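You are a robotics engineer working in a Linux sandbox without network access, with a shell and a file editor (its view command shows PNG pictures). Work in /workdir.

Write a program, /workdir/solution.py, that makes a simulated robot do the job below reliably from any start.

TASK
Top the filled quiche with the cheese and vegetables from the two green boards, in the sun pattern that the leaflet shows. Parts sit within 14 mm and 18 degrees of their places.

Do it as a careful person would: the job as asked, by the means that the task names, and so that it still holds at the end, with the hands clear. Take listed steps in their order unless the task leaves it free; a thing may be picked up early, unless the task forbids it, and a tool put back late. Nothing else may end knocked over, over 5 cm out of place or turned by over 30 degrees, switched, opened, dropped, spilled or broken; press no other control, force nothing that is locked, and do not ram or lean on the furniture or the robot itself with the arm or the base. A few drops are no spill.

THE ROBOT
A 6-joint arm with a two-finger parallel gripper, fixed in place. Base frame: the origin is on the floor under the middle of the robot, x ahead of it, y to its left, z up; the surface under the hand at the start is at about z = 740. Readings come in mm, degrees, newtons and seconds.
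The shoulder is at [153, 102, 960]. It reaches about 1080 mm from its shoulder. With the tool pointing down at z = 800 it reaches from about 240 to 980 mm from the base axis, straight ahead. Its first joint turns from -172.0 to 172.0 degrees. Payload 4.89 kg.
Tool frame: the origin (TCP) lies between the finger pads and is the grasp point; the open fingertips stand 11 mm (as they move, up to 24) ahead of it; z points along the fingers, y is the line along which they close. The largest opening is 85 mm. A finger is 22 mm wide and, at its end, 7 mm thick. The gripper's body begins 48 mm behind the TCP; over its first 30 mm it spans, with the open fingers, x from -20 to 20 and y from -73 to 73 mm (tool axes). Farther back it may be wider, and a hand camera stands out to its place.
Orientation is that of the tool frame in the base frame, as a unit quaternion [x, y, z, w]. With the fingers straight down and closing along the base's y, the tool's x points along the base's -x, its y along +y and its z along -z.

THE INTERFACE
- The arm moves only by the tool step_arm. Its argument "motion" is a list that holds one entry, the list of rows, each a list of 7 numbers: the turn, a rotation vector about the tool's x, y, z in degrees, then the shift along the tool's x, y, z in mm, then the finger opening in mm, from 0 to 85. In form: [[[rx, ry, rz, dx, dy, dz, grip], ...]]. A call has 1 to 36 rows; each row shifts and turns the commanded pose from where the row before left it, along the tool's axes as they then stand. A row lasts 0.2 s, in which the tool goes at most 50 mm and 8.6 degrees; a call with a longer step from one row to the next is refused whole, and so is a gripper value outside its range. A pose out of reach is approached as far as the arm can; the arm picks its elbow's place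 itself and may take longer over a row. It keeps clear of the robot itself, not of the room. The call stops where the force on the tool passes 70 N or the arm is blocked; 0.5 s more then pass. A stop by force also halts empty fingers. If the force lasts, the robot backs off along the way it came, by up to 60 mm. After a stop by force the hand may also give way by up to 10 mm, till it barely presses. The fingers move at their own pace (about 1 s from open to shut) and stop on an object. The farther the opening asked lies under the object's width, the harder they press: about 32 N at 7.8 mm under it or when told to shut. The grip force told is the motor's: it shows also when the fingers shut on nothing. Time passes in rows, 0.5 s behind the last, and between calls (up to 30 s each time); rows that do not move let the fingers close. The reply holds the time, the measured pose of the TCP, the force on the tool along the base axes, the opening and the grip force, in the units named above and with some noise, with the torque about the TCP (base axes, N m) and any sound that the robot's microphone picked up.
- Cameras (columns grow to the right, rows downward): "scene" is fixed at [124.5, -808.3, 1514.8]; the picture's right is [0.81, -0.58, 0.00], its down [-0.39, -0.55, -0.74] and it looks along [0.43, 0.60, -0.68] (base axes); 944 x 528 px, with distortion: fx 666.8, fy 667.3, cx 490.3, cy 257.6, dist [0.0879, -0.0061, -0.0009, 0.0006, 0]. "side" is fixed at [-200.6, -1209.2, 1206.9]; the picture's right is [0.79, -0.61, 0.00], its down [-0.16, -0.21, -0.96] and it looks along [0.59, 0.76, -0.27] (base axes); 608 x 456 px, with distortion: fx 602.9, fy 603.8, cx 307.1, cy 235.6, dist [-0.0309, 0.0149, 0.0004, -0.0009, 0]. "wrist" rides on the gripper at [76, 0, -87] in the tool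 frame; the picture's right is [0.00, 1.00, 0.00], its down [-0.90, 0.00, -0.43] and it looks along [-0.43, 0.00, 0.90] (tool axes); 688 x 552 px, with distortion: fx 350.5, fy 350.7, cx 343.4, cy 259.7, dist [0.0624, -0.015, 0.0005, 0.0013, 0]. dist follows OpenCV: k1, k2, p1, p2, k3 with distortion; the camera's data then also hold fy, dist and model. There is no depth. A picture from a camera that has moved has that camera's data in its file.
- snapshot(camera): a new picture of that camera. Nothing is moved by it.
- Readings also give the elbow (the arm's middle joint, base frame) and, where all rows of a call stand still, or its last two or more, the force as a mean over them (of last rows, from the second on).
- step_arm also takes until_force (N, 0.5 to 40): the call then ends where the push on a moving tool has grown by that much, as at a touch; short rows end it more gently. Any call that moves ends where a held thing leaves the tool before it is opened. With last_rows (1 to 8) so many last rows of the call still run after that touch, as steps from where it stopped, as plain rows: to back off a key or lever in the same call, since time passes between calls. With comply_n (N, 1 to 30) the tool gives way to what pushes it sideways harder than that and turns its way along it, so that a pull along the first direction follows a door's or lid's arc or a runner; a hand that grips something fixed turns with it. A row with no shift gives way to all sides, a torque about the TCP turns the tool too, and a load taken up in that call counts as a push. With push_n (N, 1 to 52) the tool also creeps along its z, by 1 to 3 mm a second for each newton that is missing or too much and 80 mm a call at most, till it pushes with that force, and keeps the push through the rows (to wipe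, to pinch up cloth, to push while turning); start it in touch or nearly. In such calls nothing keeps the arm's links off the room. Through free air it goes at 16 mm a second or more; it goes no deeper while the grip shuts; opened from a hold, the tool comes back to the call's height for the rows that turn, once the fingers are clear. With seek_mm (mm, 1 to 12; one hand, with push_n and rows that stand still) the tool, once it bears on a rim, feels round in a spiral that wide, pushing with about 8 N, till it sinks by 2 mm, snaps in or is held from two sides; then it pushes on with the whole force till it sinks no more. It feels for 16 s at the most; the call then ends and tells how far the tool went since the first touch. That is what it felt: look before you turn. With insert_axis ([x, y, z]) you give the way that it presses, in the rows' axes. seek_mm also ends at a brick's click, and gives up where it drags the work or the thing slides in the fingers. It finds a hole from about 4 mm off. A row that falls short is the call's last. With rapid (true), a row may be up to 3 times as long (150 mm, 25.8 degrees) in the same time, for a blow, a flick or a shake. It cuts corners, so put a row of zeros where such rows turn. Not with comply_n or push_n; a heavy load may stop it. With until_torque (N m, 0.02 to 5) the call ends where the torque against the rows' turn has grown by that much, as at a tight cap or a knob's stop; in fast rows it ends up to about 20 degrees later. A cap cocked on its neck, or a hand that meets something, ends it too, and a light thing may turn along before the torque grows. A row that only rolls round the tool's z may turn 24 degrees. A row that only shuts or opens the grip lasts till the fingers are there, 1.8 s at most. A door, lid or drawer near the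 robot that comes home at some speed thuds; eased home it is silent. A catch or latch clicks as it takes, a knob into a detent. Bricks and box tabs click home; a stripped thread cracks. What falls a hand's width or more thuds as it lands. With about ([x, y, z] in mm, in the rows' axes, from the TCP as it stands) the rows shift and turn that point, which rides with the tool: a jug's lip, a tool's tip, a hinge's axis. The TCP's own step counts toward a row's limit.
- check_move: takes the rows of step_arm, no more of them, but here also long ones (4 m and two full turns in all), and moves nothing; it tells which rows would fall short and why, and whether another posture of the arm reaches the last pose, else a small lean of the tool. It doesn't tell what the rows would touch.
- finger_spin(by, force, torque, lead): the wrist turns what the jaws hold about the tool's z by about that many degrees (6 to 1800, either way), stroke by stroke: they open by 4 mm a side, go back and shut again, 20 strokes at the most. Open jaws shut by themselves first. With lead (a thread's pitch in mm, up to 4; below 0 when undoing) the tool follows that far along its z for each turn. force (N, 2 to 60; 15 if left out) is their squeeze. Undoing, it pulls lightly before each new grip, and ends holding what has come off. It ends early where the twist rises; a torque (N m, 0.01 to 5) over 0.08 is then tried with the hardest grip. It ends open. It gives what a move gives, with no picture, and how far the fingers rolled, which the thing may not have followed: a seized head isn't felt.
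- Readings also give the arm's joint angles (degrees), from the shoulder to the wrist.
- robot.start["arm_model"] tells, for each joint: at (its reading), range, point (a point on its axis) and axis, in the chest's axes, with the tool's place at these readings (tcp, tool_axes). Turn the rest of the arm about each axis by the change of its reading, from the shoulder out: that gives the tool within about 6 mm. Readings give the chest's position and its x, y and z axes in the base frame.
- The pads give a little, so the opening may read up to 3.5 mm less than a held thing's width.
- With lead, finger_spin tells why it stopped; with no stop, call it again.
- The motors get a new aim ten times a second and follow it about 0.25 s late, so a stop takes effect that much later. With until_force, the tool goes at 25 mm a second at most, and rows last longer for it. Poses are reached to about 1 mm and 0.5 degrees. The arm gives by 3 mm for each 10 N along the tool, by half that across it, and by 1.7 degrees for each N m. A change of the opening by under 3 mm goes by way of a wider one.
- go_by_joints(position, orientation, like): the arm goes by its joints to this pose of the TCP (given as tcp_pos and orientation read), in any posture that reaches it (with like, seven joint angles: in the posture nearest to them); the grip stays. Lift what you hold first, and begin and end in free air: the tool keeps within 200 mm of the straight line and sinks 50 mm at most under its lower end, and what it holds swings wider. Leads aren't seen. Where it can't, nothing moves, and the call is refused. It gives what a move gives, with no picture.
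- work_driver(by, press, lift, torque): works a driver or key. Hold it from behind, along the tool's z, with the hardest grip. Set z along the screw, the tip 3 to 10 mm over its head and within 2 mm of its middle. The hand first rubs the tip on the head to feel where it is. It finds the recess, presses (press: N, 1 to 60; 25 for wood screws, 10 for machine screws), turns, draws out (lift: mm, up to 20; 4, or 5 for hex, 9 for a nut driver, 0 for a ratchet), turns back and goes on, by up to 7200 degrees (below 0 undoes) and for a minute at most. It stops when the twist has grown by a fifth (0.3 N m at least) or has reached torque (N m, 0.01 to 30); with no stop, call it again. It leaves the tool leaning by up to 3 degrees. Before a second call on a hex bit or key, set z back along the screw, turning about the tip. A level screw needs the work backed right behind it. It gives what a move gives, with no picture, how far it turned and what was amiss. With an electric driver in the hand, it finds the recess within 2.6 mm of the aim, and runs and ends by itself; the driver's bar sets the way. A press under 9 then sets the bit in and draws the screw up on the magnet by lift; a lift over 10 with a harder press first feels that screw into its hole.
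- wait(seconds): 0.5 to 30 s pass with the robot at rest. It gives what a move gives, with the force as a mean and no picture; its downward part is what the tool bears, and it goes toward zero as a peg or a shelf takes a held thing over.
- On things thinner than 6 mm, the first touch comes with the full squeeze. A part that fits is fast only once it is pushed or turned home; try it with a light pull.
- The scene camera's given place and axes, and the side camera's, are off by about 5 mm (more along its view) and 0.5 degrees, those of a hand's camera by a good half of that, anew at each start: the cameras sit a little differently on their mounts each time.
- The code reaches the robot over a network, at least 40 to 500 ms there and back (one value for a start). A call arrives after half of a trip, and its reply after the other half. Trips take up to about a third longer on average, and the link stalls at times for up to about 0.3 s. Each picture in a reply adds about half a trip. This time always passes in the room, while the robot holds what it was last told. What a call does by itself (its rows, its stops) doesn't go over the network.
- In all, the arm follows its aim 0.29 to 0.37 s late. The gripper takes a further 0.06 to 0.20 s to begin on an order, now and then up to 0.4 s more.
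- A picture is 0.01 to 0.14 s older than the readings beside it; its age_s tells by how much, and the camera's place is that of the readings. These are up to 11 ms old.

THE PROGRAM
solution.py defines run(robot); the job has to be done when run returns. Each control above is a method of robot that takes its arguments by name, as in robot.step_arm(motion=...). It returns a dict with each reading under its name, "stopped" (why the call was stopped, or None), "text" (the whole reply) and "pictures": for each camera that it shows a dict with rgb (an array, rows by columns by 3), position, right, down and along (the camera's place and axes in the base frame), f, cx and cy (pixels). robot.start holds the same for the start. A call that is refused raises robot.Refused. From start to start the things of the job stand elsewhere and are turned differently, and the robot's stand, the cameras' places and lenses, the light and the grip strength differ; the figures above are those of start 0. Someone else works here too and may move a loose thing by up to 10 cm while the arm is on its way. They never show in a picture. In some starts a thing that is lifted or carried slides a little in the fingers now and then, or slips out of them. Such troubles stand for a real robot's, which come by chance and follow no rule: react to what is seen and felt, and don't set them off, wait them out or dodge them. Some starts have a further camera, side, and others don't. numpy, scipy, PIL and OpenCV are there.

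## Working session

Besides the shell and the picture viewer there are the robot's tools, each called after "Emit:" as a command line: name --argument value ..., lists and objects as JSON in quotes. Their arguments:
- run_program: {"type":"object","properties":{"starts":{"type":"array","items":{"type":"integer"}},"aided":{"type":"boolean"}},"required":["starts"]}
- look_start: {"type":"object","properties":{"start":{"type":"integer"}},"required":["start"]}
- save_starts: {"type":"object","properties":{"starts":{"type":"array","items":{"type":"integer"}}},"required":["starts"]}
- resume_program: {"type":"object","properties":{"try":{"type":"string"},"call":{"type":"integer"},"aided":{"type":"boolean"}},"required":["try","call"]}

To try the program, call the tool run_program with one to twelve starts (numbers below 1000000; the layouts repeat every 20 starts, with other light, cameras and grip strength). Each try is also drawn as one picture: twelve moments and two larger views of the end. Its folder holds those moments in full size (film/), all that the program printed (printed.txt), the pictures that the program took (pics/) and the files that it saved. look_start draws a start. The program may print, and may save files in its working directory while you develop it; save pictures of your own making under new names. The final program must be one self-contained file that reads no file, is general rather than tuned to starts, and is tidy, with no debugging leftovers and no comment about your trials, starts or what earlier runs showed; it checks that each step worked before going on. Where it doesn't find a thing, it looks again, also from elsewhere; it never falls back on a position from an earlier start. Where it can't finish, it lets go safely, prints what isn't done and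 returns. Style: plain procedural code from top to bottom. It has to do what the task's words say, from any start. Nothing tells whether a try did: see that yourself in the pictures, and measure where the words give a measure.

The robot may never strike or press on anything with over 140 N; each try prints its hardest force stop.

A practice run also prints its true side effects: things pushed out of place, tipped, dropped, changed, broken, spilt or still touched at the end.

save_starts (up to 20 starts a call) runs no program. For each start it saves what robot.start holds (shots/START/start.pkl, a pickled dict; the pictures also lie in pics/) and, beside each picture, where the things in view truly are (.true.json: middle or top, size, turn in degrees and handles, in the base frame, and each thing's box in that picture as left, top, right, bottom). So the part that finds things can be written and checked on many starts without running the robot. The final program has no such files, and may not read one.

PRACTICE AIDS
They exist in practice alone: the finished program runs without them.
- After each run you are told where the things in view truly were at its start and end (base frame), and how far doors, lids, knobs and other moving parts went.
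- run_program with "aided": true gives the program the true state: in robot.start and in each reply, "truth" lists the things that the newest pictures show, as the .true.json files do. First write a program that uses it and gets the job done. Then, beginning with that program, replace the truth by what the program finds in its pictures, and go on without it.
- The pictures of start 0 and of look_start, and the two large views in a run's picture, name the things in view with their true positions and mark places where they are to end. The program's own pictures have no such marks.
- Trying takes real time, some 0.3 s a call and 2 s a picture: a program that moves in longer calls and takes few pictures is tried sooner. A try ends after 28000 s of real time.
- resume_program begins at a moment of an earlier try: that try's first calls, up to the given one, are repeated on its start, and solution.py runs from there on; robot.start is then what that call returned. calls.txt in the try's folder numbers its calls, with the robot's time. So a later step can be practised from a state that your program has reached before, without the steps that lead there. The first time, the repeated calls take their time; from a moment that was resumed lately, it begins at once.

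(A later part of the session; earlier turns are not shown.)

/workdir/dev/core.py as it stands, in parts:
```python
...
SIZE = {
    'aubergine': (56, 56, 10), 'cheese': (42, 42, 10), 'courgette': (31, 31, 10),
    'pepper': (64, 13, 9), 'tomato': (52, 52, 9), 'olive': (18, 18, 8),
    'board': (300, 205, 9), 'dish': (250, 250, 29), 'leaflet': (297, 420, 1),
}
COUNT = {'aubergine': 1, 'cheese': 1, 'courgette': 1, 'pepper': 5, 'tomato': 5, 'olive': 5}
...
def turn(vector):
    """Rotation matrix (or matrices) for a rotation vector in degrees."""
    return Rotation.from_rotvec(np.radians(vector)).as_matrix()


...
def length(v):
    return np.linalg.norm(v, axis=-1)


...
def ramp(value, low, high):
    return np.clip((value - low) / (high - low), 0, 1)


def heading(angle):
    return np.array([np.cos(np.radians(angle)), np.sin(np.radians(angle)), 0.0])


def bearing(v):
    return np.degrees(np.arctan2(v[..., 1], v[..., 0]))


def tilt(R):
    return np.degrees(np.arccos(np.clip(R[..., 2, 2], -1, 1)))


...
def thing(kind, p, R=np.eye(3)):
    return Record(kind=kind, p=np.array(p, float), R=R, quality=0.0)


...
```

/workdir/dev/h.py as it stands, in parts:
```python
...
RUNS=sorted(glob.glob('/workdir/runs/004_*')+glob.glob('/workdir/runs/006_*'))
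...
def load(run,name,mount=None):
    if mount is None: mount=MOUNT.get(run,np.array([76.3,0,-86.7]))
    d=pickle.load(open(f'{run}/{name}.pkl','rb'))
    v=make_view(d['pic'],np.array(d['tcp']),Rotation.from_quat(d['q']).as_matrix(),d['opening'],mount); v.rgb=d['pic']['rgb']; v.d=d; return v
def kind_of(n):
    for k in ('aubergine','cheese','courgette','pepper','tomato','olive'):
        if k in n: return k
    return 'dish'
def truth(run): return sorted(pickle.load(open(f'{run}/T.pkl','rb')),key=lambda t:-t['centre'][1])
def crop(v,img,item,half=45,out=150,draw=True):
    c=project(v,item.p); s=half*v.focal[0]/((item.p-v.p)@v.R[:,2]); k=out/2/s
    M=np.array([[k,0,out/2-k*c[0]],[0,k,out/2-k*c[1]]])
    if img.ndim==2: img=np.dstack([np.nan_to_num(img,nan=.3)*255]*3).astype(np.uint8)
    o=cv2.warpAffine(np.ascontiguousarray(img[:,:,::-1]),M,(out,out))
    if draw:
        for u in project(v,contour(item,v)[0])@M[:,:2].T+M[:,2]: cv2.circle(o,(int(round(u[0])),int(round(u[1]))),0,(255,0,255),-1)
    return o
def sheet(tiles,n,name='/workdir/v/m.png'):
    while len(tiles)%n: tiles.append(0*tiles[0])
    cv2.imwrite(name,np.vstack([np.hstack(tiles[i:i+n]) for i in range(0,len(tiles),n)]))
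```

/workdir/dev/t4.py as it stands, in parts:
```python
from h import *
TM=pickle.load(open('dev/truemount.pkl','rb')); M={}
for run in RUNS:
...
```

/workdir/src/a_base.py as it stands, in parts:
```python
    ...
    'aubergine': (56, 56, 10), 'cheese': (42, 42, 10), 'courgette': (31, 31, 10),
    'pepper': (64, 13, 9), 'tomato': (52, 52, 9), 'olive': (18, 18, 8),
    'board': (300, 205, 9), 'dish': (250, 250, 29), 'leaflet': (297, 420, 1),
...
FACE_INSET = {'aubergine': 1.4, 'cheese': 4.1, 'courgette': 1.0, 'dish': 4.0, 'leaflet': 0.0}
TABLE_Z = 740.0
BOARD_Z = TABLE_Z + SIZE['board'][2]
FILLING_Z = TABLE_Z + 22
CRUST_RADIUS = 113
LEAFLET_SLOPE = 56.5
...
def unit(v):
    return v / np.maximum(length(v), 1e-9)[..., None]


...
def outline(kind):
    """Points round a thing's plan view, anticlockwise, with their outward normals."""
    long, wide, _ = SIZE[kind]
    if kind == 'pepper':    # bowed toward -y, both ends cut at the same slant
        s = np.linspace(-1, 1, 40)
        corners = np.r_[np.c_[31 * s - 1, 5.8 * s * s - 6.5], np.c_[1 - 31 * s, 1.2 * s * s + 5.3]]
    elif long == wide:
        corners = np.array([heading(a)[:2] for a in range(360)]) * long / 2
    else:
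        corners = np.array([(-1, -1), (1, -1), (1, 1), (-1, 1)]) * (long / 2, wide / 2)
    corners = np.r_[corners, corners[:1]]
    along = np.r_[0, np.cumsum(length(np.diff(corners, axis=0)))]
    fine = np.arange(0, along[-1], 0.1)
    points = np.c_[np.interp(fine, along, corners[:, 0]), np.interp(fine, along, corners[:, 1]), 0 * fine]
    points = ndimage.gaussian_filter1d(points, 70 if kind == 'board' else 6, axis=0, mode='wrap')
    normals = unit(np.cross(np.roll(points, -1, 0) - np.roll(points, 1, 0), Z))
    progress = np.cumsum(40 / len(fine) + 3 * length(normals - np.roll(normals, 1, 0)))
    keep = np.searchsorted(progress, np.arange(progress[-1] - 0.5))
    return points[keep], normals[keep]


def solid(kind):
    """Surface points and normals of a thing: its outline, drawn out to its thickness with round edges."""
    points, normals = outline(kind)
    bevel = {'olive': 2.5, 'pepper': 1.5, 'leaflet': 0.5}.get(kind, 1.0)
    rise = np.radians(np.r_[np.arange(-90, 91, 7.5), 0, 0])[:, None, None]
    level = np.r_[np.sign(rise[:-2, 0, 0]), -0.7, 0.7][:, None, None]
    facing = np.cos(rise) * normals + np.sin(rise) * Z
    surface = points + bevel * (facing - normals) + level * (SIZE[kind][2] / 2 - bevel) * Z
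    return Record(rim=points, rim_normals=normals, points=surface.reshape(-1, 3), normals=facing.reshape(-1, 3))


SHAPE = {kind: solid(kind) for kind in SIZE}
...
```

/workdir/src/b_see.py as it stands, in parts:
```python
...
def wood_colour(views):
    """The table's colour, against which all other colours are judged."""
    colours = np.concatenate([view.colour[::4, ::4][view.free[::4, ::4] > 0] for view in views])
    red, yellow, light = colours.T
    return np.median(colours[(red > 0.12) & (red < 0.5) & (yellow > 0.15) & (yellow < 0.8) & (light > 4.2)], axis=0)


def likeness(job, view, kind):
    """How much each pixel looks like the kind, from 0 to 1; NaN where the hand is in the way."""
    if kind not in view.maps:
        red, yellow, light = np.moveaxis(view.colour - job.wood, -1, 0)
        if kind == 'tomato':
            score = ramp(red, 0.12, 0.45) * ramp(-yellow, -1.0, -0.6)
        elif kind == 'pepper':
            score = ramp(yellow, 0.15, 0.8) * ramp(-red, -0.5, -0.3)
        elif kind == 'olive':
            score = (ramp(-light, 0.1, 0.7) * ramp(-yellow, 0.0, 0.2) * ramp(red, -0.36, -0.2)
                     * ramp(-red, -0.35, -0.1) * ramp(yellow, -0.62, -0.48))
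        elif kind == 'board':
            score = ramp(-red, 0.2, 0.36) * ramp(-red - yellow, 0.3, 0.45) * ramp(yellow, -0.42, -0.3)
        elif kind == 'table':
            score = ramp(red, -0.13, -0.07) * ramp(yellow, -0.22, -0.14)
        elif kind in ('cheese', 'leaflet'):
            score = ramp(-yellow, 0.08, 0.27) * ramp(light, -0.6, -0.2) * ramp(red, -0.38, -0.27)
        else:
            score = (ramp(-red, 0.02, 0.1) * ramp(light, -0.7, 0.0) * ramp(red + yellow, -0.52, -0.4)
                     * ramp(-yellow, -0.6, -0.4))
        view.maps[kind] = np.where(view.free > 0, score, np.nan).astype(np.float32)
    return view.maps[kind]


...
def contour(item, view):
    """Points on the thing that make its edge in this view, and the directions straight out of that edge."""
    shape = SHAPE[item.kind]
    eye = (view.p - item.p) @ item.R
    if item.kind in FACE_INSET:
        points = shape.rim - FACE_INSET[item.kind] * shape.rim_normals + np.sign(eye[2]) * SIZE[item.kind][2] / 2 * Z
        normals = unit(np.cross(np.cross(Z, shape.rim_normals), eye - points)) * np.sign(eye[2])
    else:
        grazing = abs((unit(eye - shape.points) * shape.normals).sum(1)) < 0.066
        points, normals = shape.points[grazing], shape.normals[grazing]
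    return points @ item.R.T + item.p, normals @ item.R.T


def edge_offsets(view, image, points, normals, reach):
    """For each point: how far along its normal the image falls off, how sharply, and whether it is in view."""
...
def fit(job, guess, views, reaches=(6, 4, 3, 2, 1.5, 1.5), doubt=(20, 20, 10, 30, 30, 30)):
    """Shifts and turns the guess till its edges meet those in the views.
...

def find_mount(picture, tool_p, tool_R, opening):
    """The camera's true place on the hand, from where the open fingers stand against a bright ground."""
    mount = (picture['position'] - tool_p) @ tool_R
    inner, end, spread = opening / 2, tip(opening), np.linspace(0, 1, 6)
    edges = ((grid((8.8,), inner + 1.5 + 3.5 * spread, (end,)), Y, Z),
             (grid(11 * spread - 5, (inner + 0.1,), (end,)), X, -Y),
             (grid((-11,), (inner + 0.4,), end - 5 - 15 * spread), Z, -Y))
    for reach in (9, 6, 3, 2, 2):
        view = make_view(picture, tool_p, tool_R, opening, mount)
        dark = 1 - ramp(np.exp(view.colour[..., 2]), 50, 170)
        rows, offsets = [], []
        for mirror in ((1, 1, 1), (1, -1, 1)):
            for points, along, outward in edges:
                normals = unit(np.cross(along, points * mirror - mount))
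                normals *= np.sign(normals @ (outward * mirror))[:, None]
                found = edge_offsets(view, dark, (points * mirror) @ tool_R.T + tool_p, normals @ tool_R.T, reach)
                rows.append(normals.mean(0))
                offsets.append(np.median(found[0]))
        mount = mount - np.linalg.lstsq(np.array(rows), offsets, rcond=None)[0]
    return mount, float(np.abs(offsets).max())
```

View /workdir/v/m.png

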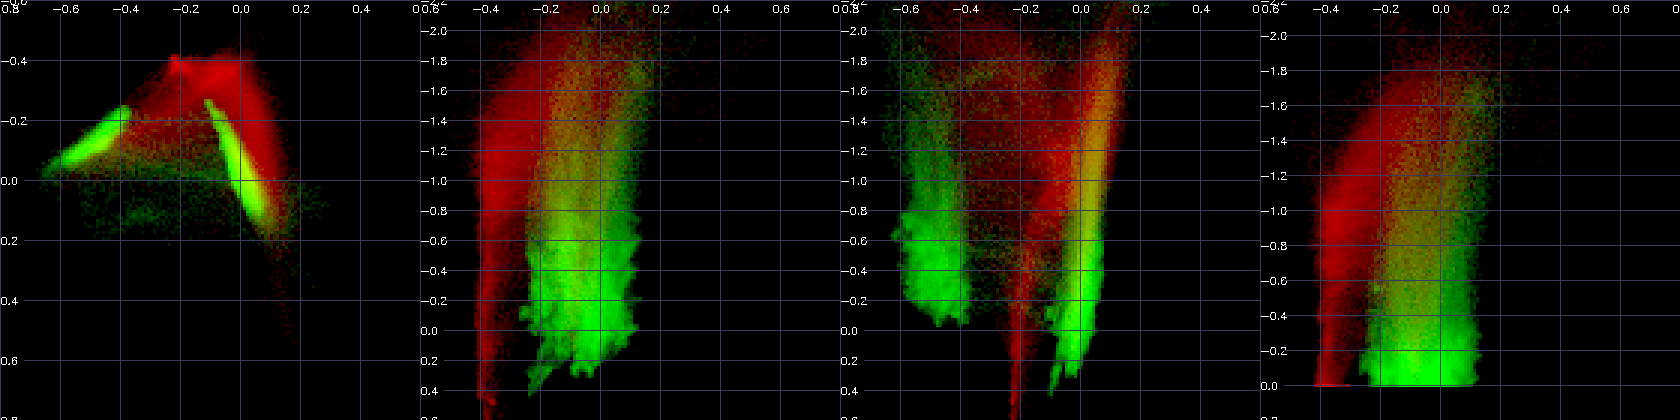

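```bash
cd /workdir; python - <<'E'
s=open('src/b_see.py').read()
old=s[s.index("            score = (ramp(-light, 0.1, 0.7)"):s.index("        elif kind == 'board'")]
s=s.replace(old,'''            score = (ramp(-yellow - 0.17 * np.minimum(light + 0.6, 0), 0.15, 0.33) * ramp(yellow, -0.55, -0.45)
                     * ramp(red, -0.38, -0.26) * ramp(-red, -0.4, -0.15) * ramp(-light, -0.3, 0.0))
''')
s=s.replace('''def find_mount(''','''def best_fit(job, guess, views):
    """Fits the part from each way that it may lie, and returns the fit that the pictures bear out best."""
    level = turn(bearing(guess.R[:, 0]) * Z)
    if guess.kind == 'pepper':
        ways = [turn(end * Z) @ turn(roll * X) for roll in (0, 180, 90, -90) for end in (0, 180)]
    else:
        slopes = (45, 90) if guess.kind == 'olive' else (25,)
        ways = [np.eye(3)] + [turn(slope * heading(a)) for slope in slopes for a in range(0, 360, 72)]
    fits = [fit(job, thing(guess.kind, guess.p, level @ way), views) for way in ways]
    best = max(fits, key=lambda item: item.quality - 0.0003 * min(tilt(item.R), 180 - tilt(item.R)))
    if best.kind != 'pepper' and best.R[2, 2] < 0:
        best.R = best.R @ turn(180 * X)
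    return best


def find_mount(''')
open('src/b_see.py','w').write(s)
E
cat > dev/t5.py <<'E'
from h import *
rng=np.random.default_rng(0); rows=[]; tiles=[]; t0=time.time()
for run in RUNS:
    job=Record(wood=wood_colour([load(run,'sv1')]))
    for i,t in enumerate(truth(run)):
        k=kind_of(t['name'])
        if k=='dish' or (len(sys.argv)>1 and k not in sys.argv[1]): continue
        V=[load(run,f'p{i:02d}_{j}') for j in range(3) if os.path.exists(f'{run}/p{i:02d}_{j}.pkl')]
        if len(V)<2: continue
        g=thing(k,np.array(t['centre'])+rng.normal(size=3)*2,turn((t['yaw']+rng.normal()*5+180*rng.integers(2))*Z))
        f=best_fit(job,g,V); e=f.p-t['centre']; dy=(bearing(f.R[:,0])-t['yaw']+180)%360-180 if k=='pepper' else 0
        dt=tilt(f.R)-t['tilt']
        rows.append((k,*e,dt,dy,f.quality))
        if length(e)>2.5 or abs(dt)>8 or abs(dy)>6 or f.quality<.55:
            print(len(tiles)//6,run[-7:],i,k,len(V),e.round(1),'tilt',t['tilt'],tilt(f.R).round(),'dyaw',round(dy),'q',round(f.quality,2))
            for v in (V+V)[:3]: tiles+=[crop(v,v.rgb,f,SIZE[k][0]/2+10,140),crop(v,likeness(job,v,k),f,SIZE[k][0]/2+10,140)]
for k in COUNT:
    a=np.array([r[1:] for r in rows if r[0]==k])
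    if len(a): print(k,len(a),np.median(a,0).round(2),np.percentile(abs(a),90,axis=0).round(1),'minq',a[:,-1].min().round(2))
print(time.time()-t0)
if tiles: sheet(tiles[:144],12)
E
python dev/t5.py
```

```text
0 _start1 7 olive 3 [ 0.2  0.6 -1.3] tilt 0 34.0 dyaw 0 q 0.61
1 _start1 9 olive 3 [ 0.2 -0.9  0.8] tilt 0 37.0 dyaw 0 q 0.61
2 _start1 10 olive 3 [ 0.2  0.1 -0.1] tilt 0 35.0 dyaw 0 q 0.72
3 _start1 15 olive 3 [ 1.   0.  -0.9] tilt 0 24.0 dyaw 0 q 0.65
4 start18 6 pepper 3 [ 0.4  0.5 -0.4] tilt 0 19.0 dyaw 1 q 0.83
5 start18 7 olive 3 [-0.  -1.5 -2.2] tilt 45 68.0 dyaw 0 q 0.7
6 start18 10 cheese 3 [-2.4  1.8  3.5] tilt 0 23.0 dyaw 0 q 0.48
7 start18 11 olive 3 [ 0.3 -0.3 -0.1] tilt 0 30.0 dyaw 0 q 0.84
8 start18 12 olive 3 [1.8 1.1 0.7] tilt 90 73.0 dyaw 0 q 0.53
9 start18 14 olive 3 [-0.4 -1.1 -1. ] tilt 0 35.0 dyaw 0 q 0.63
10 _start9 6 olive 3 [ 1.1 -0.9 -2.1] tilt 0 39.0 dyaw 0 q 0.55
11 _start9 7 olive 3 [ 0.7  0.3 -1.4] tilt 0 31.0 dyaw 0 q 0.54
12 _start9 8 pepper 3 [ 0.9  0.2 -0.9] tilt 0 21.0 dyaw -1 q 0.71
13 _start9 9 olive 3 [ 1.2 -0.8 -1.4] tilt 0 34.0 dyaw 0 q 0.63
14 _start9 11 olive 3 [ 2.  -0.8 -1.8] tilt 0 35.0 dyaw 0 q 0.62
15 start20 6 olive 3 [ 0.4  0.9 -1. ] tilt 0 33.0 dyaw 0 q 0.65
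16 start20 7 pepper 3 [-0.   0.9  1.6] tilt 0 8.0 dyaw 0 q 0.84
17 start20 8 olive 3 [0.4 0.5 0.4] tilt 0 24.0 dyaw 0 q 0.77
18 start20 11 olive 3 [ 0.3  0.2 -0.2] tilt 0 33.0 dyaw 0 q 0.64
19 start20 12 olive 3 [0.6 0.6 0.7] tilt 0 30.0 dyaw 0 q 0.82
20 start22 5 pepper 3 [-0.2  0.6  0.3] tilt 0 9.0 dyaw 0 q 0.87
21 start22 9 olive 3 [ 0.6 -0.3 -1.1] tilt 0 39.0 dyaw 0 q 0.59
22 start22 11 olive 3 [ 0.2 -0.9 -1.2] tilt 0 31.0 dyaw 0 q 0.68
23 start22 13 olive 3 [-0.6 -0.2  1.7] tilt 0 36.0 dyaw 0 q 0.63
24 start22 14 olive 3 [-1.   0.5  3.2] tilt 0 33.0 dyaw 0 q 0.64
25 start22 15 pepper 3 [-0.1  0.4  0.3] tilt 0 9.0 dyaw -1 q 0.75
26 start23 6 pepper 3 [0.2 0.1 0. ] tilt 0 10.0 dyaw 0 q 0.95
27 start23 7 olive 3 [ 1.2  0.2 -2.4] tilt 0 35.0 dyaw 0 q 0.68
28 start23 8 pepper 3 [ 0.2 -0.2  0. ] tilt 0 11.0 dyaw -1 q 0.81
29 start23 10 olive 3 [ 0.3 -1.   0. ] tilt 0 31.0 dyaw 0 q 0.76
30 start23 11 olive 3 [ 0.2 -0.3 -0.2] tilt 0 30.0 dyaw 0 q 0.79
31 start23 14 olive 3 [ 0.5 -1.3 -1. ] tilt 0 33.0 dyaw 0 q 0.65
32 start24 6 pepper 3 [-0.9  1.  -0.2] tilt 0 53.0 dyaw 0 q 0.78
33 start24 9 olive 3 [ 1.2  0.1 -2. ] tilt 0 30.0 dyaw 0 q 0.66
34 start24 11 olive 3 [0.1 0.  0. ] tilt 0 33.0 dyaw 0 q 0.65
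35 start24 13 olive 3 [ 0.5 -0.1 -1.1] tilt 0 25.0 dyaw 0 q 0.71
36 start24 15 olive 3 [-0.8  0.3  0.6] tilt 0 33.0 dyaw 0 q 0.65
37 start25 6 olive 3 [ 0.1 -0.9 -0.1] tilt 0 35.0 dyaw 0 q 0.67
38 start25 8 olive 3 [ 0.4 -0.3 -1.1] tilt 0 31.0 dyaw 0 q 0.8
39 start25 9 olive 3 [ 0.1 -1.1 -1.6] tilt 0 30.0 dyaw 0 q 0.68
40 start25 12 pepper 3 [-0.3 -0.1 -1. ] tilt 25 13.0 dyaw 0 q 0.77
41 start25 15 olive 3 [-0.9 -0.4 -1.3] tilt 0 44.0 dyaw 0 q 0.55
42 start26 6 olive 3 [ 1.2  0.6 -0.6] tilt 0 33.0 dyaw 0 q 0.63
43 start26 7 olive 3 [-0.3 -0.   1.6] tilt 0 31.0 dyaw 0 q 0.69
44 start26 10 olive 3 [ 1.3  0.3 -0.7] tilt 0 27.0 dyaw 0 q 0.68
45 start26 12 pepper 3 [0.2 0.8 1.7] tilt 0 13.0 dyaw 0 q 0.85
46 start26 13 olive 3 [0.6 0.3 0.8] tilt 0 29.0 dyaw 0 q 0.75
47 start27 8 olive 3 [0.2 0.1 0.2] tilt 0 28.0 dyaw 0 q 0.77
48 start27 9 olive 3 [-0.1 -0.2 -0.4] tilt 0 25.0 dyaw 0 q 0.78
49 start27 10 olive 3 [ 1.  -0.2 -1.2] tilt 0 27.0 dyaw 0 q 0.67
50 start27 14 olive 3 [-0.5 -0.5 -0.4] tilt 0 39.0 dyaw 0 q 0.59
51 start28 6 olive 3 [ 0.6  0.1 -0.9] tilt 0 29.0 dyaw 0 q 0.8
52 start28 11 olive 3 [-0.  -0.5 -0.4] tilt 0 30.0 dyaw 0 q 0.62
53 start28 12 olive 3 [ 1.2 -0.7 -2. ] tilt 0 25.0 dyaw 0 q 0.67
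54 start28 13 olive 3 [-1.1 -0.9  0.3] tilt 0 33.0 dyaw 0 q 0.67
55 start30 4 olive 3 [ 0.2  0.9 -1.4] tilt 0 36.0 dyaw 0 q 0.59
56 start30 13 olive 3 [ 0.7  0.4 -0.1] tilt 0 31.0 dyaw 0 q 0.77
57 start30 14 olive 3 [-0.1 -0.5 -0.6] tilt 0 28.0 dyaw 0 q 0.66
58 start30 15 olive 3 [0.5 0.1 0.8] tilt 0 32.0 dyaw 0 q 0.66
59 start31 7 pepper 3 [ 0.2 -0.2  0.5] tilt 0 9.0 dyaw 0 q 0.87
60 start31 11 olive 3 [ 0.1 -0.5 -0.2] tilt 0 30.0 dyaw 0 q 0.78
61 start31 14 olive 3 [-0.1  1.5 -0.6] tilt 44 71.0 dyaw 0 q 0.61
62 start31 15 olive 3 [ 0.2 -0.6 -0.2] tilt 0 32.0 dyaw 0 q 0.64
aubergine 13 [-0.22  0.15 -0.45  1.52  0.    0.87] [0.6 0.7 1.1 2.8 0.  0.9] minq 0.79
cheese 13 [-0.23  0.64  0.13  1.19  0.    0.96] [0.9 1.1 0.9 2.6 0.  1. ] minq 0.48
courgette 13 [ 0.1   0.25 -0.03  1.76  0.    0.92] [0.8 1.2 1.1 4.8 0.  1. ] minq 0.79
pepper 52 [ 0.02  0.43  0.48  3.08 -0.1   0.83] [ 0.7  1.   1.4 11.2  0.8  0.9] minq 0.64
tomato 52 [-0.33  0.15  0.63  2.    0.    0.88] [0.9 0.7 1.2 4.4 0.  0.9] minq 0.73
olive 52 [ 0.26 -0.14 -0.49 30.89  0.    0.66] [ 1.2  1.1  1.9 36.1  0.   0.8] minq 0.53
54.523401737213135
```

View /workdir/v/m.png

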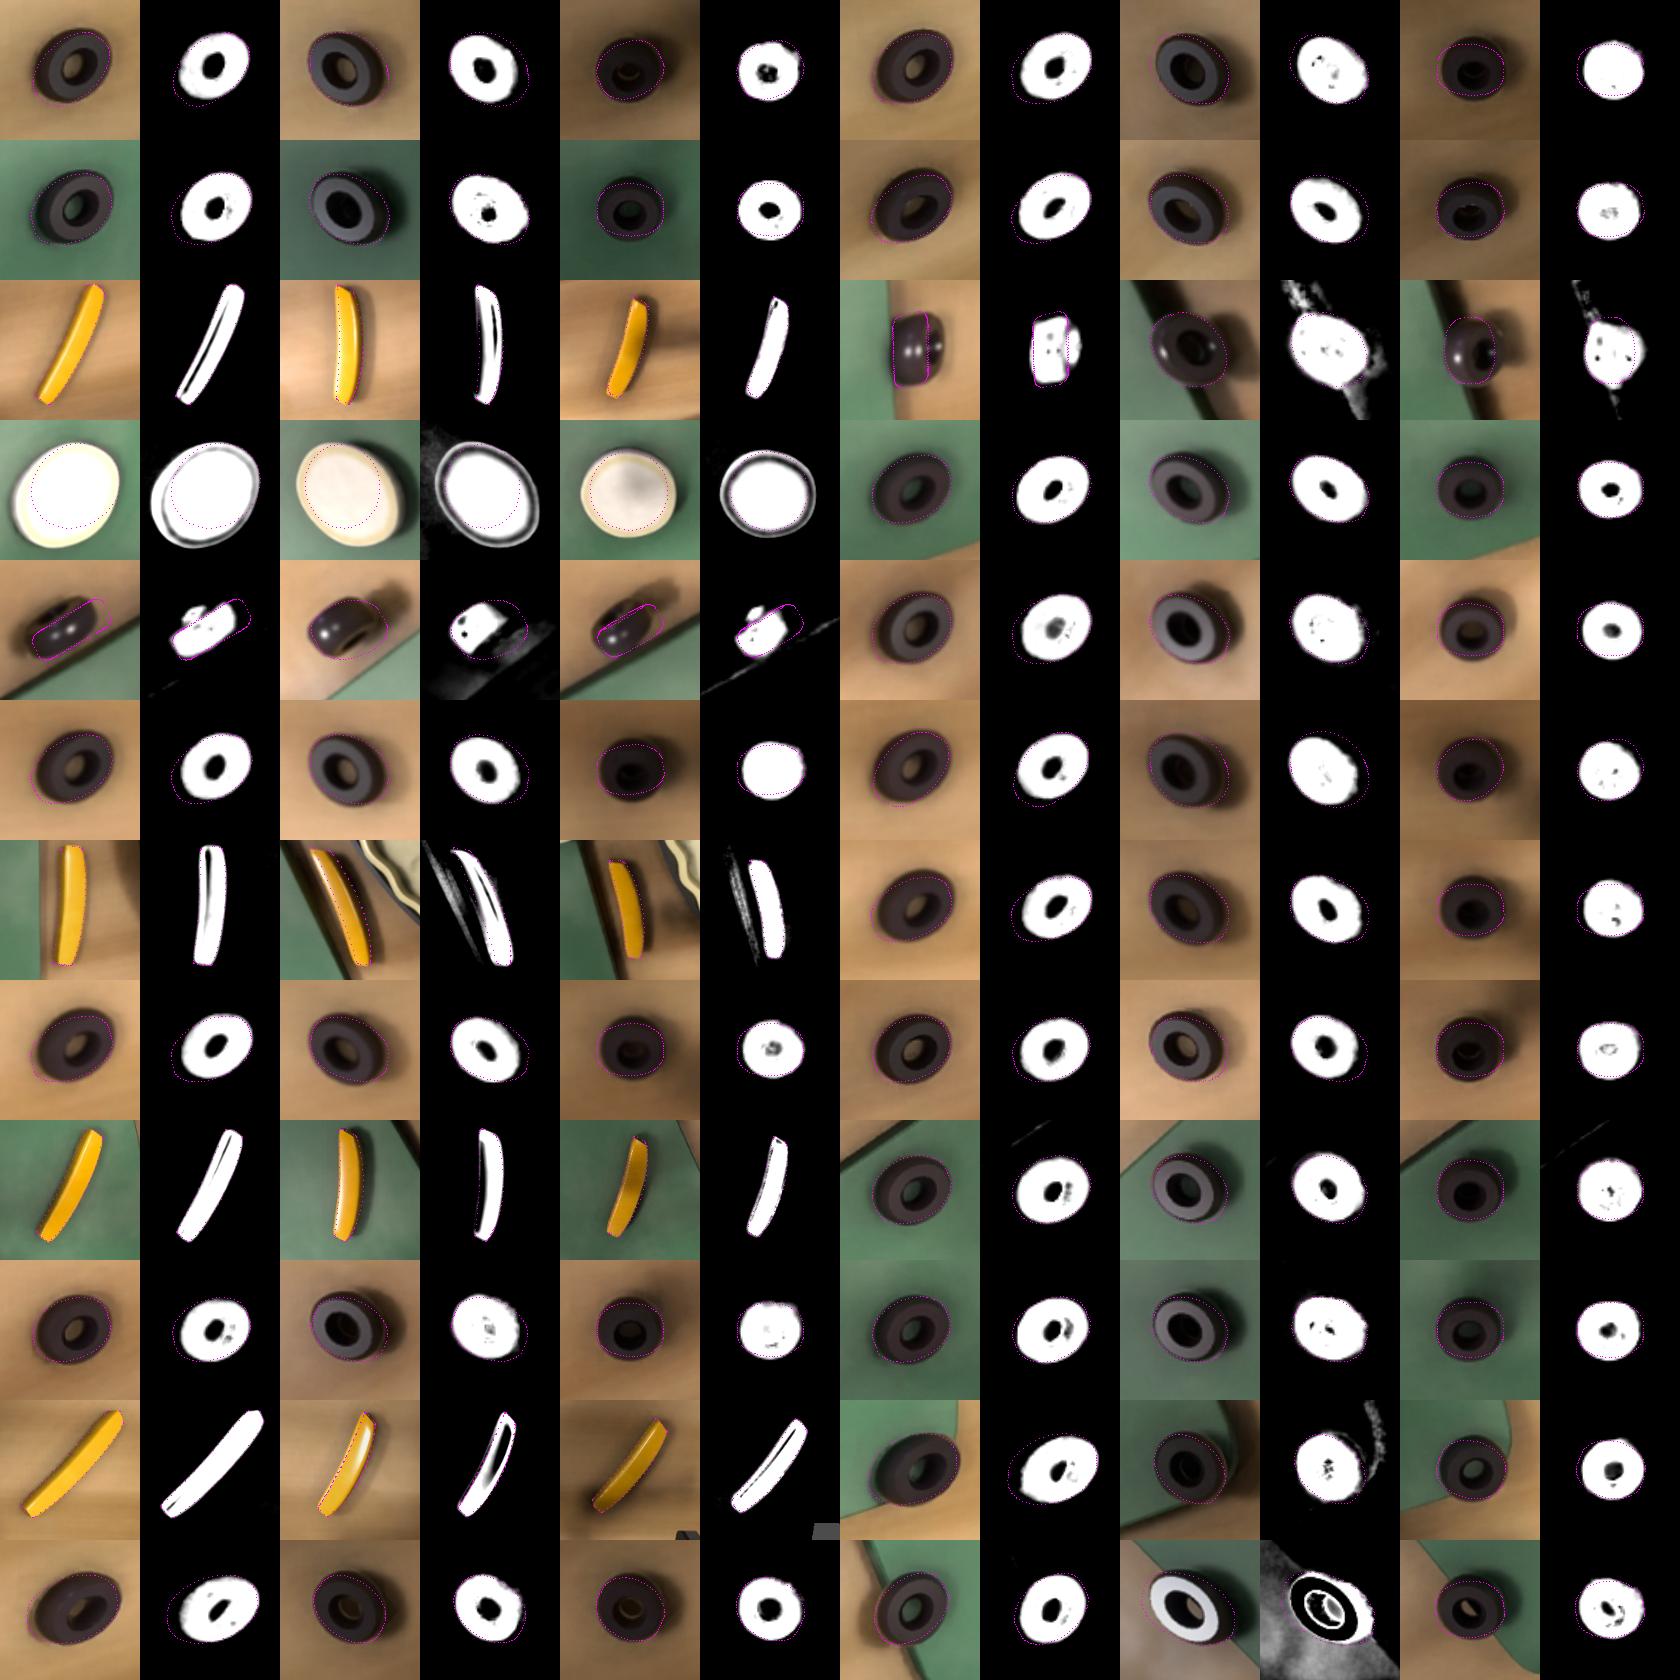

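```bash
cd /workdir; sed -i "s/score = ramp(-yellow, 0.08, 0.27) \* ramp(light, -0.6, -0.2)/score = ramp(-yellow, 0.02, 0.36) * ramp(light, -0.6, -0.2)/" src/b_see.py
cat > dev/t6.py <<'E'
from h import *
TM=pickle.load(open('dev/truemount.pkl','rb')); N0=np.array([76.3,0,-86.7])
D={'olive':[],'pepper':[],'tomato':[]}
for run in RUNS:
    job=Record(wood=wood_colour([load(run,'sv1')])); x=TM[run]
    for i,t in enumerate(truth(run)):
        k=kind_of(t['name'])
        if k not in D or t['tilt']>1: continue
        c=np.array(t['centre']); c[2]=(740 if c[2]<750 else 749)+SIZE[k][2]/2
        it=thing(k,c,turn(t['yaw']*Z))
        for j in range(3):
            if not os.path.exists(f'{run}/p{i:02d}_{j}.pkl'): continue
            v=load(run,f'p{i:02d}_{j}',N0+x[:3]); v.R=v.R@turn(x[3:6])
            P,N=contour(it,v); o,s,seen=edge_offsets(v,likeness(job,v,k),P,N,2.5)
            D[k].append(np.c_[(P-it.p)@it.R,N@it.R,o][s>.8])
for k in D:
    a=np.vstack(D[k]); e=np.degrees(np.arcsin(a[:,5])).round(1)
    groups={'all':e==e} if k!='pepper' else {'cvx mid':(a[:,4]<-.3)&(abs(a[:,0])<12),'cvx out':(a[:,4]<-.3)&(abs(a[:,0])>18)&(abs(a[:,0])<28),'ccv mid':(a[:,4]>.3)&(abs(a[:,0])<12),'ccv out':(a[:,4]>.3)&(abs(a[:,0])>18)&(abs(a[:,0])<28),'ends':(abs(a[:,0])>29)&(abs(a[:,3])>2*abs(a[:,4]))}
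    for g,m in groups.items():
        print(k,g,' '.join('%d:%.2f'%(E,np.median(a[m&(e==E),6])) for E in np.arange(-52.5,53,7.5) if (m&(e==E)).sum()>15))
E
python dev/t6.py
```

```text
olive all -37:-1.45 -30:-1.61 -22:-1.42 -15:-1.35 -7:-1.16 0:-0.88 7:-0.89 15:-0.87 22:-0.84 30:-0.79 37:-0.85
pepper cvx mid -52:0.16 -30:-0.01 -22:-0.23 -15:-0.28 -7:0.06 0:0.46 7:-0.01 15:0.01 22:-0.03 30:0.05 37:-0.19
pepper cvx out -30:0.56 -22:0.53 -15:0.36 -7:0.76 0:1.06 7:1.00 15:0.72 22:0.73 30:0.67 37:0.72 45:0.76
pepper ccv mid -37:-0.24 -30:-0.23 -22:-0.05 -15:-0.31 -7:0.05 0:0.41 7:0.30 15:-0.05 22:0.00 30:-0.15 37:-0.12
pepper ccv out -30:0.12 -22:0.31 -15:0.08 -7:0.37 0:0.94 7:0.80 15:0.40 22:0.37 30:0.22 37:0.30
pepper ends -37:0.32 -30:0.11 -22:-0.07 -15:-0.11 -7:-0.14 0:0.08 7:0.20 15:0.21 22:0.13 30:0.12 37:0.01 45:-0.11 52:0.14
tomato all -37:-0.40 -30:-0.30 -22:-0.33 -15:-0.25 -7:-0.05 0:0.35 7:0.17 15:0.05 22:-0.10 30:-0.18 37:-0.19 45:-0.11 52:-0.02
```

```bash
cd /workdir; python - <<'E'
s=open('src/a_base.py').read()
s=s.replace("'olive': (18, 18, 8)","'olive': (16.6, 16.6, 8)").replace("{'olive': 2.5, 'pepper': 1.5, 'leaflet': 0.5}","{'olive': 3.5, 'pepper': 2.2, 'tomato': 1.8, 'leaflet': 0.5}")
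s=s.replace("np.c_[31 * s - 1, 5.8 * s * s - 6.5], np.c_[1 - 31 * s, 1.2 * s * s + 5.3]","np.c_[31.2 * s - 1, 5.6 * abs(s) ** 2.5 - 6.7], np.c_[1 - 31.2 * s, 1.6 * s * s + 5.5]")
open('src/a_base.py','w').write(s)
E
python dev/t6.py; python dev/t5.py
```

```text
olive all -37:-0.52 -30:-0.65 -22:-0.46 -15:-0.43 -7:-0.30 0:-0.17 7:-0.09 15:0.01 22:0.11 30:0.18 37:0.09
pepper cvx mid -30:-0.01 -22:-0.29 -15:-0.39 -7:-0.25 0:0.10 7:-0.20 15:-0.16 22:-0.13 30:0.01 37:-0.18
pepper cvx out -30:0.34 -22:0.10 -15:-0.14 -7:0.16 0:0.32 7:0.34 15:0.19 22:0.33 30:0.34 37:0.49
pepper ccv mid -37:-0.13 -30:-0.18 -22:-0.03 -15:-0.37 -7:-0.08 0:0.18 7:0.19 15:-0.07 22:0.04 30:-0.10 37:-0.01
pepper ccv out -30:0.04 -22:0.15 -15:-0.13 -7:0.07 0:0.48 7:0.44 15:0.19 22:0.23 30:0.13 37:0.28
pepper ends -30:0.14 -22:-0.31 -15:-0.26 -7:-0.28 0:-0.19 7:-0.01 15:0.07 22:0.09 30:0.13 37:0.06 45:-0.05
tomato all -37:-0.04 -30:-0.01 -22:-0.08 -15:-0.07 -7:0.05 0:0.36 7:0.27 15:0.23 22:0.15 30:0.12 37:0.15 45:0.23 52:0.36
0 _start1 7 olive 3 [-0.8  0.4  0.8] tilt 0 32.0 dyaw 0 q 0.91
1 _start1 9 olive 3 [ 0.2 -0.   1.5] tilt 0 15.0 dyaw 0 q 0.93
2 start18 6 pepper 3 [0.4 0.2 0.2] tilt 0 18.0 dyaw 1 q 0.87
3 start18 10 cheese 3 [-3.9  1.3  6.3] tilt 0 28.0 dyaw 0 q 0.55
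4 start18 12 olive 3 [ 1.5 -0.3  0.7] tilt 90 71.0 dyaw 0 q 0.73
5 start18 14 olive 3 [-0.5 -0.3  0.6] tilt 0 13.0 dyaw 0 q 0.98
6 _start9 6 olive 3 [ 0.4 -0.5 -0.1] tilt 0 14.0 dyaw 0 q 0.84
7 _start9 7 olive 3 [ 0.3 -0.4  0.6] tilt 0 23.0 dyaw 0 q 0.82
8 _start9 8 pepper 3 [ 0.5 -0.1 -0.3] tilt 0 20.0 dyaw 0 q 0.76
9 _start9 9 olive 3 [ 0.4 -0.3  0.5] tilt 0 20.0 dyaw 0 q 0.89
10 _start9 10 cheese 3 [-2.6  1.9  2.5] tilt 0 17.0 dyaw 0 q 0.45
11 _start9 11 olive 3 [ 1.1 -0.4  0.6] tilt 0 18.0 dyaw 0 q 0.88
12 start20 6 olive 3 [-0.5  1.   1.1] tilt 0 12.0 dyaw 0 q 0.9
13 start20 11 olive 3 [-0.4  0.5  1.9] tilt 0 10.0 dyaw 0 q 0.93
14 start22 9 olive 3 [0.2 0.1 1.2] tilt 0 10.0 dyaw 0 q 0.93
15 start22 12 cheese 3 [-0.1  0.1  1.9] tilt 0 11.0 dyaw 0 q 0.7
16 start22 13 olive 3 [-0.6  0.2  1.7] tilt 0 13.0 dyaw 0 q 0.88
17 start22 14 olive 3 [-0.6 -0.1  1.5] tilt 0 8.0 dyaw 0 q 0.95
18 start23 7 olive 3 [ 0.2  0.  -0. ] tilt 0 16.0 dyaw 0 q 0.94
19 start23 8 pepper 3 [ 0.2 -0.4  0.2] tilt 0 9.0 dyaw -1 q 0.82
20 start23 11 olive 3 [-0.  -0.1  0.5] tilt 0 8.0 dyaw 0 q 0.97
21 start23 14 olive 3 [-0.2 -0.8  0.9] tilt 0 14.0 dyaw 0 q 0.96
22 start24 6 pepper 3 [-0.5  0.6  0.9] tilt 0 15.0 dyaw 0 q 0.81
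23 start24 9 olive 3 [ 0.1  0.1 -0. ] tilt 0 13.0 dyaw 0 q 0.97
24 start24 11 olive 3 [-0.4  0.4  1.2] tilt 0 9.0 dyaw 0 q 0.99
25 start24 15 olive 3 [-0.9  0.5  1.2] tilt 0 8.0 dyaw 0 q 0.96
26 start25 6 olive 3 [-0.5 -0.4  1.4] tilt 0 16.0 dyaw 0 q 0.97
27 start25 7 pepper 3 [ 0.3  0.9 -0.8] tilt 0 14.0 dyaw -1 q 0.68
28 start25 12 pepper 3 [-0.4 -0.3 -1.1] tilt 25 15.0 dyaw -1 q 0.76
29 start25 15 olive 3 [-0.7 -0.1  1.3] tilt 0 16.0 dyaw 0 q 0.85
30 start26 6 olive 3 [0.6 0.9 0.7] tilt 0 11.0 dyaw 0 q 0.95
31 start26 7 olive 3 [-0.1  1.   1.7] tilt 0 13.0 dyaw 0 q 0.79
32 start26 15 pepper 3 [0.4 0.9 0.7] tilt 0 9.0 dyaw 0 q 0.8
33 start27 9 olive 3 [-0.6 -0.   0.4] tilt 0 30.0 dyaw 0 q 0.97
34 start27 10 olive 3 [-0.3  0.3  1.2] tilt 0 11.0 dyaw 0 q 0.94
35 start27 14 olive 3 [-0.8 -0.2  1.5] tilt 0 12.0 dyaw 0 q 0.94
36 start28 11 olive 3 [-0.6 -0.1  1.3] tilt 0 22.0 dyaw 0 q 0.89
37 start28 12 olive 3 [-0.2 -0.1  0.2] tilt 0 12.0 dyaw 0 q 0.96
38 start28 13 olive 3 [-1.2 -0.1  1.2] tilt 0 17.0 dyaw 0 q 0.88
39 start30 4 olive 3 [-0.8  0.9  0.8] tilt 0 20.0 dyaw 0 q 0.86
40 start30 7 pepper 3 [ 1.1 -0.  -1.6] tilt 0 175.0 dyaw -178 q 0.74
41 start30 9 cheese 3 [ 1.1 -0.5  1.1] tilt 0 13.0 dyaw 0 q 0.62
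42 start30 14 olive 3 [0.  0.4 1.3] tilt 0 14.0 dyaw 0 q 0.95
43 start30 15 olive 3 [0.3 0.8 1.4] tilt 0 11.0 dyaw 0 q 0.9
44 start31 8 olive 3 [-0.3  0.3  1.2] tilt 48 34.0 dyaw 0 q 0.82
45 start31 15 olive 3 [0.  0.2 1.9] tilt 0 15.0 dyaw 0 q 0.98
aubergine 13 [-0.22  0.15 -0.45  1.52  0.    0.87] [0.6 0.7 1.1 2.8 0.  0.9] minq 0.79
cheese 13 [-0.23  0.33  0.3   1.32  0.    0.94] [ 2.3  1.2  2.3 15.7  0.   1. ] minq 0.45
courgette 13 [ 0.1   0.25 -0.03  1.76  0.    0.92] [0.8 1.2 1.1 4.8 0.  1. ] minq 0.79
pepper 52 [0.14 0.32 0.5  3.42 0.03 0.83] [0.7 0.9 1.3 9.4 1.  0.9] minq 0.68
tomato 52 [-0.37  0.06  0.87  1.88  0.    0.89] [0.9 0.7 1.5 3.1 0.  0.9] minq 0.71
olive 52 [-0.11  0.07  0.96 10.33  0.    0.94] [ 0.8  0.9  1.5 19.8  0.   1. ] minq 0.73
51.893556118011475
```

```bash
cd /workdir; python - <<'E'
s=open('src/b_see.py').read()
old=s[s.index("    if item.kind in FACE_INSET:"):s.index("    return points @ item.R.T + item.p, normals")]
new='''    grazing = (abs((unit(eye - shape.points) * shape.normals).sum(1)) < 0.066) & (item.kind not in FACE_ONLY)
    points, normals = shape.points[grazing], shape.normals[grazing]
    if item.kind in FACE_INSET:
        face = shape.rim - FACE_INSET[item.kind] * shape.rim_normals + np.sign(eye[2]) * SIZE[item.kind][2] / 2 * Z
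        points = np.r_[points, face]
        normals = np.r_[normals, unit(np.cross(np.cross(Z, shape.rim_normals), eye - face)) * np.sign(eye[2])]
'''
s=s.replace(old,new)
s=s.replace("ramp(-yellow, 0.02, 0.36)","ramp(-yellow, 0.05, 0.32)")
old=s[s.index("def best_fit("):s.index("def find_mount(")]
new='''def best_fit(job, guess, views):
    """Fits the part in each way that it may rest or lean, and returns the way that the pictures bear out best."""
    kind, level = guess.kind, turn(bearing(guess.R[:, 0]) * Z)
    rests, leans = [np.eye(3)], [turn(30 * heading(a)) for a in range(0, 360, 72)]
    if kind == 'pepper':
        rests = leans = [turn(end * Z) @ turn(roll * X) for roll in (0, 180, 90, -90) for end in (0, 180)]
    elif kind == 'olive':
        rests += [turn(90 * heading(a)) for a in range(0, 180, 45)]
    rest = max((fit(job, thing(kind, guess.p, level @ way), views, doubt=LEVEL) for way in rests),
               key=lambda item: item.quality)
    starts = [thing(kind, guess.p, level @ way) for way in leans] + [rest, guess]
    lean = max((fit(job, start, views) for start in starts), key=lambda item: item.quality)
    underside = rest.p[2] + (SHAPE[kind].points @ rest.R[2]).min()
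    borne = np.abs(underside - np.array(LEVELS)).min() < 2.3
    best = lean if lean.quality > rest.quality + (0.1 if borne else 0.0) else rest
    if kind != 'pepper' and best.R[2, 2] < 0:
        best.R = best.R @ turn(180 * X)
    best.dbg=(rest.quality,lean.quality,borne)
    return best


'''
s=s.replace(old,new)
open('src/b_see.py','w').write(s)
s=open('src/a_base.py').read()
s=s.replace("TABLE_Z = 740.0","FACE_ONLY = ('aubergine', 'courgette', 'dish', 'leaflet')\nTABLE_Z = 740.0")
s=s.replace("CRUST_RADIUS","LEVELS = (TABLE_Z, BOARD_Z, FILLING_Z, FILLING_Z + 9.5, FILLING_Z + 20)    # what a part may lie flat on\nLEVEL = (20, 20, 10, 0.05, 0.05, 30)    # the doubt about a thing that is known to lie level\nCRUST_RADIUS")
open('src/a_base.py','w').write(s)
s=open('dev/t5.py').read()
s=s.replace("or f.quality<.55:","or f.quality<.55 or t['tilt']>2:").replace("round(f.quality,2))","round(f.quality,2),np.round(f.dbg,2))")
s=s.replace("        rows.append(","        if k=='pepper' and len(sys.argv)>1: print('margin %.2f'%(fit(job,f,V,doubt=LEVEL).quality-fit(job,thing(k,f.p,f.R@turn(180*Y)),V,doubt=LEVEL).quality),end=' ')\n        rows.append(")
open('dev/t5.py','w').write(s)
E
python dev/t5.py pepper,olive,cheese,tomato,aubergine,courgette | sed 's/margin //g'
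```

```text
0 _start1 1 tomato 3 [0.1 0.7 0.6] tilt 12 12.0 dyaw 0 q 0.83 [0.61 0.83 1.  ]
0.14 0.11 0.06 0.18 1 _start1 13 pepper 3 [ 0.3  0.6 -0.4] tilt 83 90.0 dyaw 0 q 0.91 [0.91 0.93 1.  ]
0.14 2 start18 7 olive 3 [-0.  -1.  -0.7] tilt 45 43.0 dyaw 0 q 0.81 [0.69 0.81 0.  ]
3 start18 8 courgette 3 [-0.1 -0.3  0.3] tilt 32 32.0 dyaw 0 q 0.79 [0.47 0.79 0.  ]
0.11 4 start18 9 pepper 3 [ 0.1  0.3 -1.1] tilt 11 14.0 dyaw 0 q 0.83 [0.48 0.83 0.  ]
5 start18 12 olive 3 [ 1.5 -0.3  0.8] tilt 90 71.0 dyaw 0 q 0.72 [0.57 0.72 1.  ]
0.07 6 start18 13 pepper 3 [ 0.9 -0.3 -1.2] tilt 178 180.0 dyaw 0 q 0.88 [0.88 0.88 1.  ]
0.06 7 _start9 0 tomato 3 [ 0.8  0.5 -0.1] tilt 11 9.0 dyaw 0 q 0.71 [0.56 0.71 0.  ]
0.07 0.16 0.07 8 _start9 14 pepper 3 [ 0.7 -0.5 -0.3] tilt 12 13.0 dyaw 1 q 0.75 [0.6  0.75 1.  ]
0.08 9 _start9 15 pepper 3 [ 0.4 -0.7 -0.4] tilt 178 180.0 dyaw 1 q 0.72 [0.72 0.73 1.  ]
10 start20 1 tomato 3 [-0.6  0.2  1.2] tilt 21 19.0 dyaw 0 q 0.83 [0.49 0.83 1.  ]
0.15 11 start20 9 cheese 3 [-0.5  0.9  1.1] tilt 15 16.0 dyaw 0 q 0.8 [0.55 0.8  0.  ]
0.11 12 start20 10 pepper 3 [0.1 0.9 0.6] tilt 12 13.0 dyaw 0 q 0.8 [0.5 0.8 0. ]
0.13 13 start20 13 pepper 3 [0.7 0.7 0.9] tilt 13 15.0 dyaw 0 q 0.78 [0.53 0.78 1.  ]
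0.08 0.18 0.19 0.20 0.04 0.20 0.12 14 start23 8 pepper 3 [ 0.2 -0.4  0.2] tilt 0 9.0 dyaw -1 q 0.82 [0.72 0.82 1.  ]
0.10 0.15 15 start23 13 pepper 3 [ 0.1 -0.1 -0.1] tilt 11 11.0 dyaw 0 q 0.84 [0.61 0.84 0.  ]
0.19 0.19 0.05 0.12 16 start25 1 tomato 3 [-1.4 -1.  -0.2] tilt 12 14.0 dyaw 0 q 0.8 [0.54 0.8  0.  ]
0.12 0.11 17 start25 12 pepper 3 [-0.4 -0.3 -1.1] tilt 25 15.0 dyaw -1 q 0.76 [0.52 0.76 1.  ]
0.05 0.10 0.05 0.09 0.05 18 start26 14 courgette 3 [ 0.3  0.2 -0.2] tilt 36 33.0 dyaw 0 q 0.95 [0.25 0.95 0.  ]
0.08 19 start27 1 tomato 3 [-0.9  0.  -0. ] tilt 12 10.0 dyaw 0 q 0.83 [0.64 0.83 0.  ]
0.20 20 start27 7 cheese 3 [-0.2  0.5  0.2] tilt 27 27.0 dyaw 0 q 0.87 [0.46 0.87 1.  ]
0.13 0.11 0.09 21 start28 0 tomato 3 [-0.8  0.1  0.4] tilt 10 11.0 dyaw 0 q 0.78 [0.62 0.78 0.  ]
0.11 0.06 0.04 0.10 22 start30 0 tomato 3 [-0.5  1.   0.3] tilt 13 11.0 dyaw 0 q 0.78 [0.5  0.78 0.  ]
0.03 0.12 23 start30 8 pepper 3 [ 0.1  0.3 -0. ] tilt 10 11.0 dyaw -1 q 0.86 [0.55 0.86 0.  ]
0.12 0.05 0.16 24 start31 8 olive 3 [-0.2  0.1  1. ] tilt 48 42.0 dyaw 0 q 0.83 [0.7  0.83 1.  ]
0.17 0.16 0.08 25 start31 14 olive 3 [0.  0.5 0.7] tilt 44 40.0 dyaw 0 q 0.86 [0.62 0.86 0.  ]
aubergine 13 [-0.18  0.14 -0.63  0.    0.    0.85] [0.5 0.7 1.1 0.  0.  0.9] minq 0.75
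cheese 13 [-0.18  0.41  0.24  0.    0.    0.83] [0.6 0.9 0.5 0.2 0.  0.9] minq 0.75
courgette 13 [-0.01  0.17 -0.17  0.    0.    0.92] [0.7 0.9 1.1 0.1 0.  1. ] minq 0.76
pepper 52 [0.13 0.34 0.5  0.   0.04 0.82] [0.7 0.8 1.3 2.  0.8 0.9] minq 0.64
tomato 52 [-0.42  0.1   0.84  0.    0.    0.88] [0.9 0.7 1.5 1.1 0.  0.9] minq 0.71
olive 52 [-0.11  0.07  0.94  0.    0.    0.92] [0.8 0.9 1.4 0.  0.  1. ] minq 0.72
76.0123221874237
```

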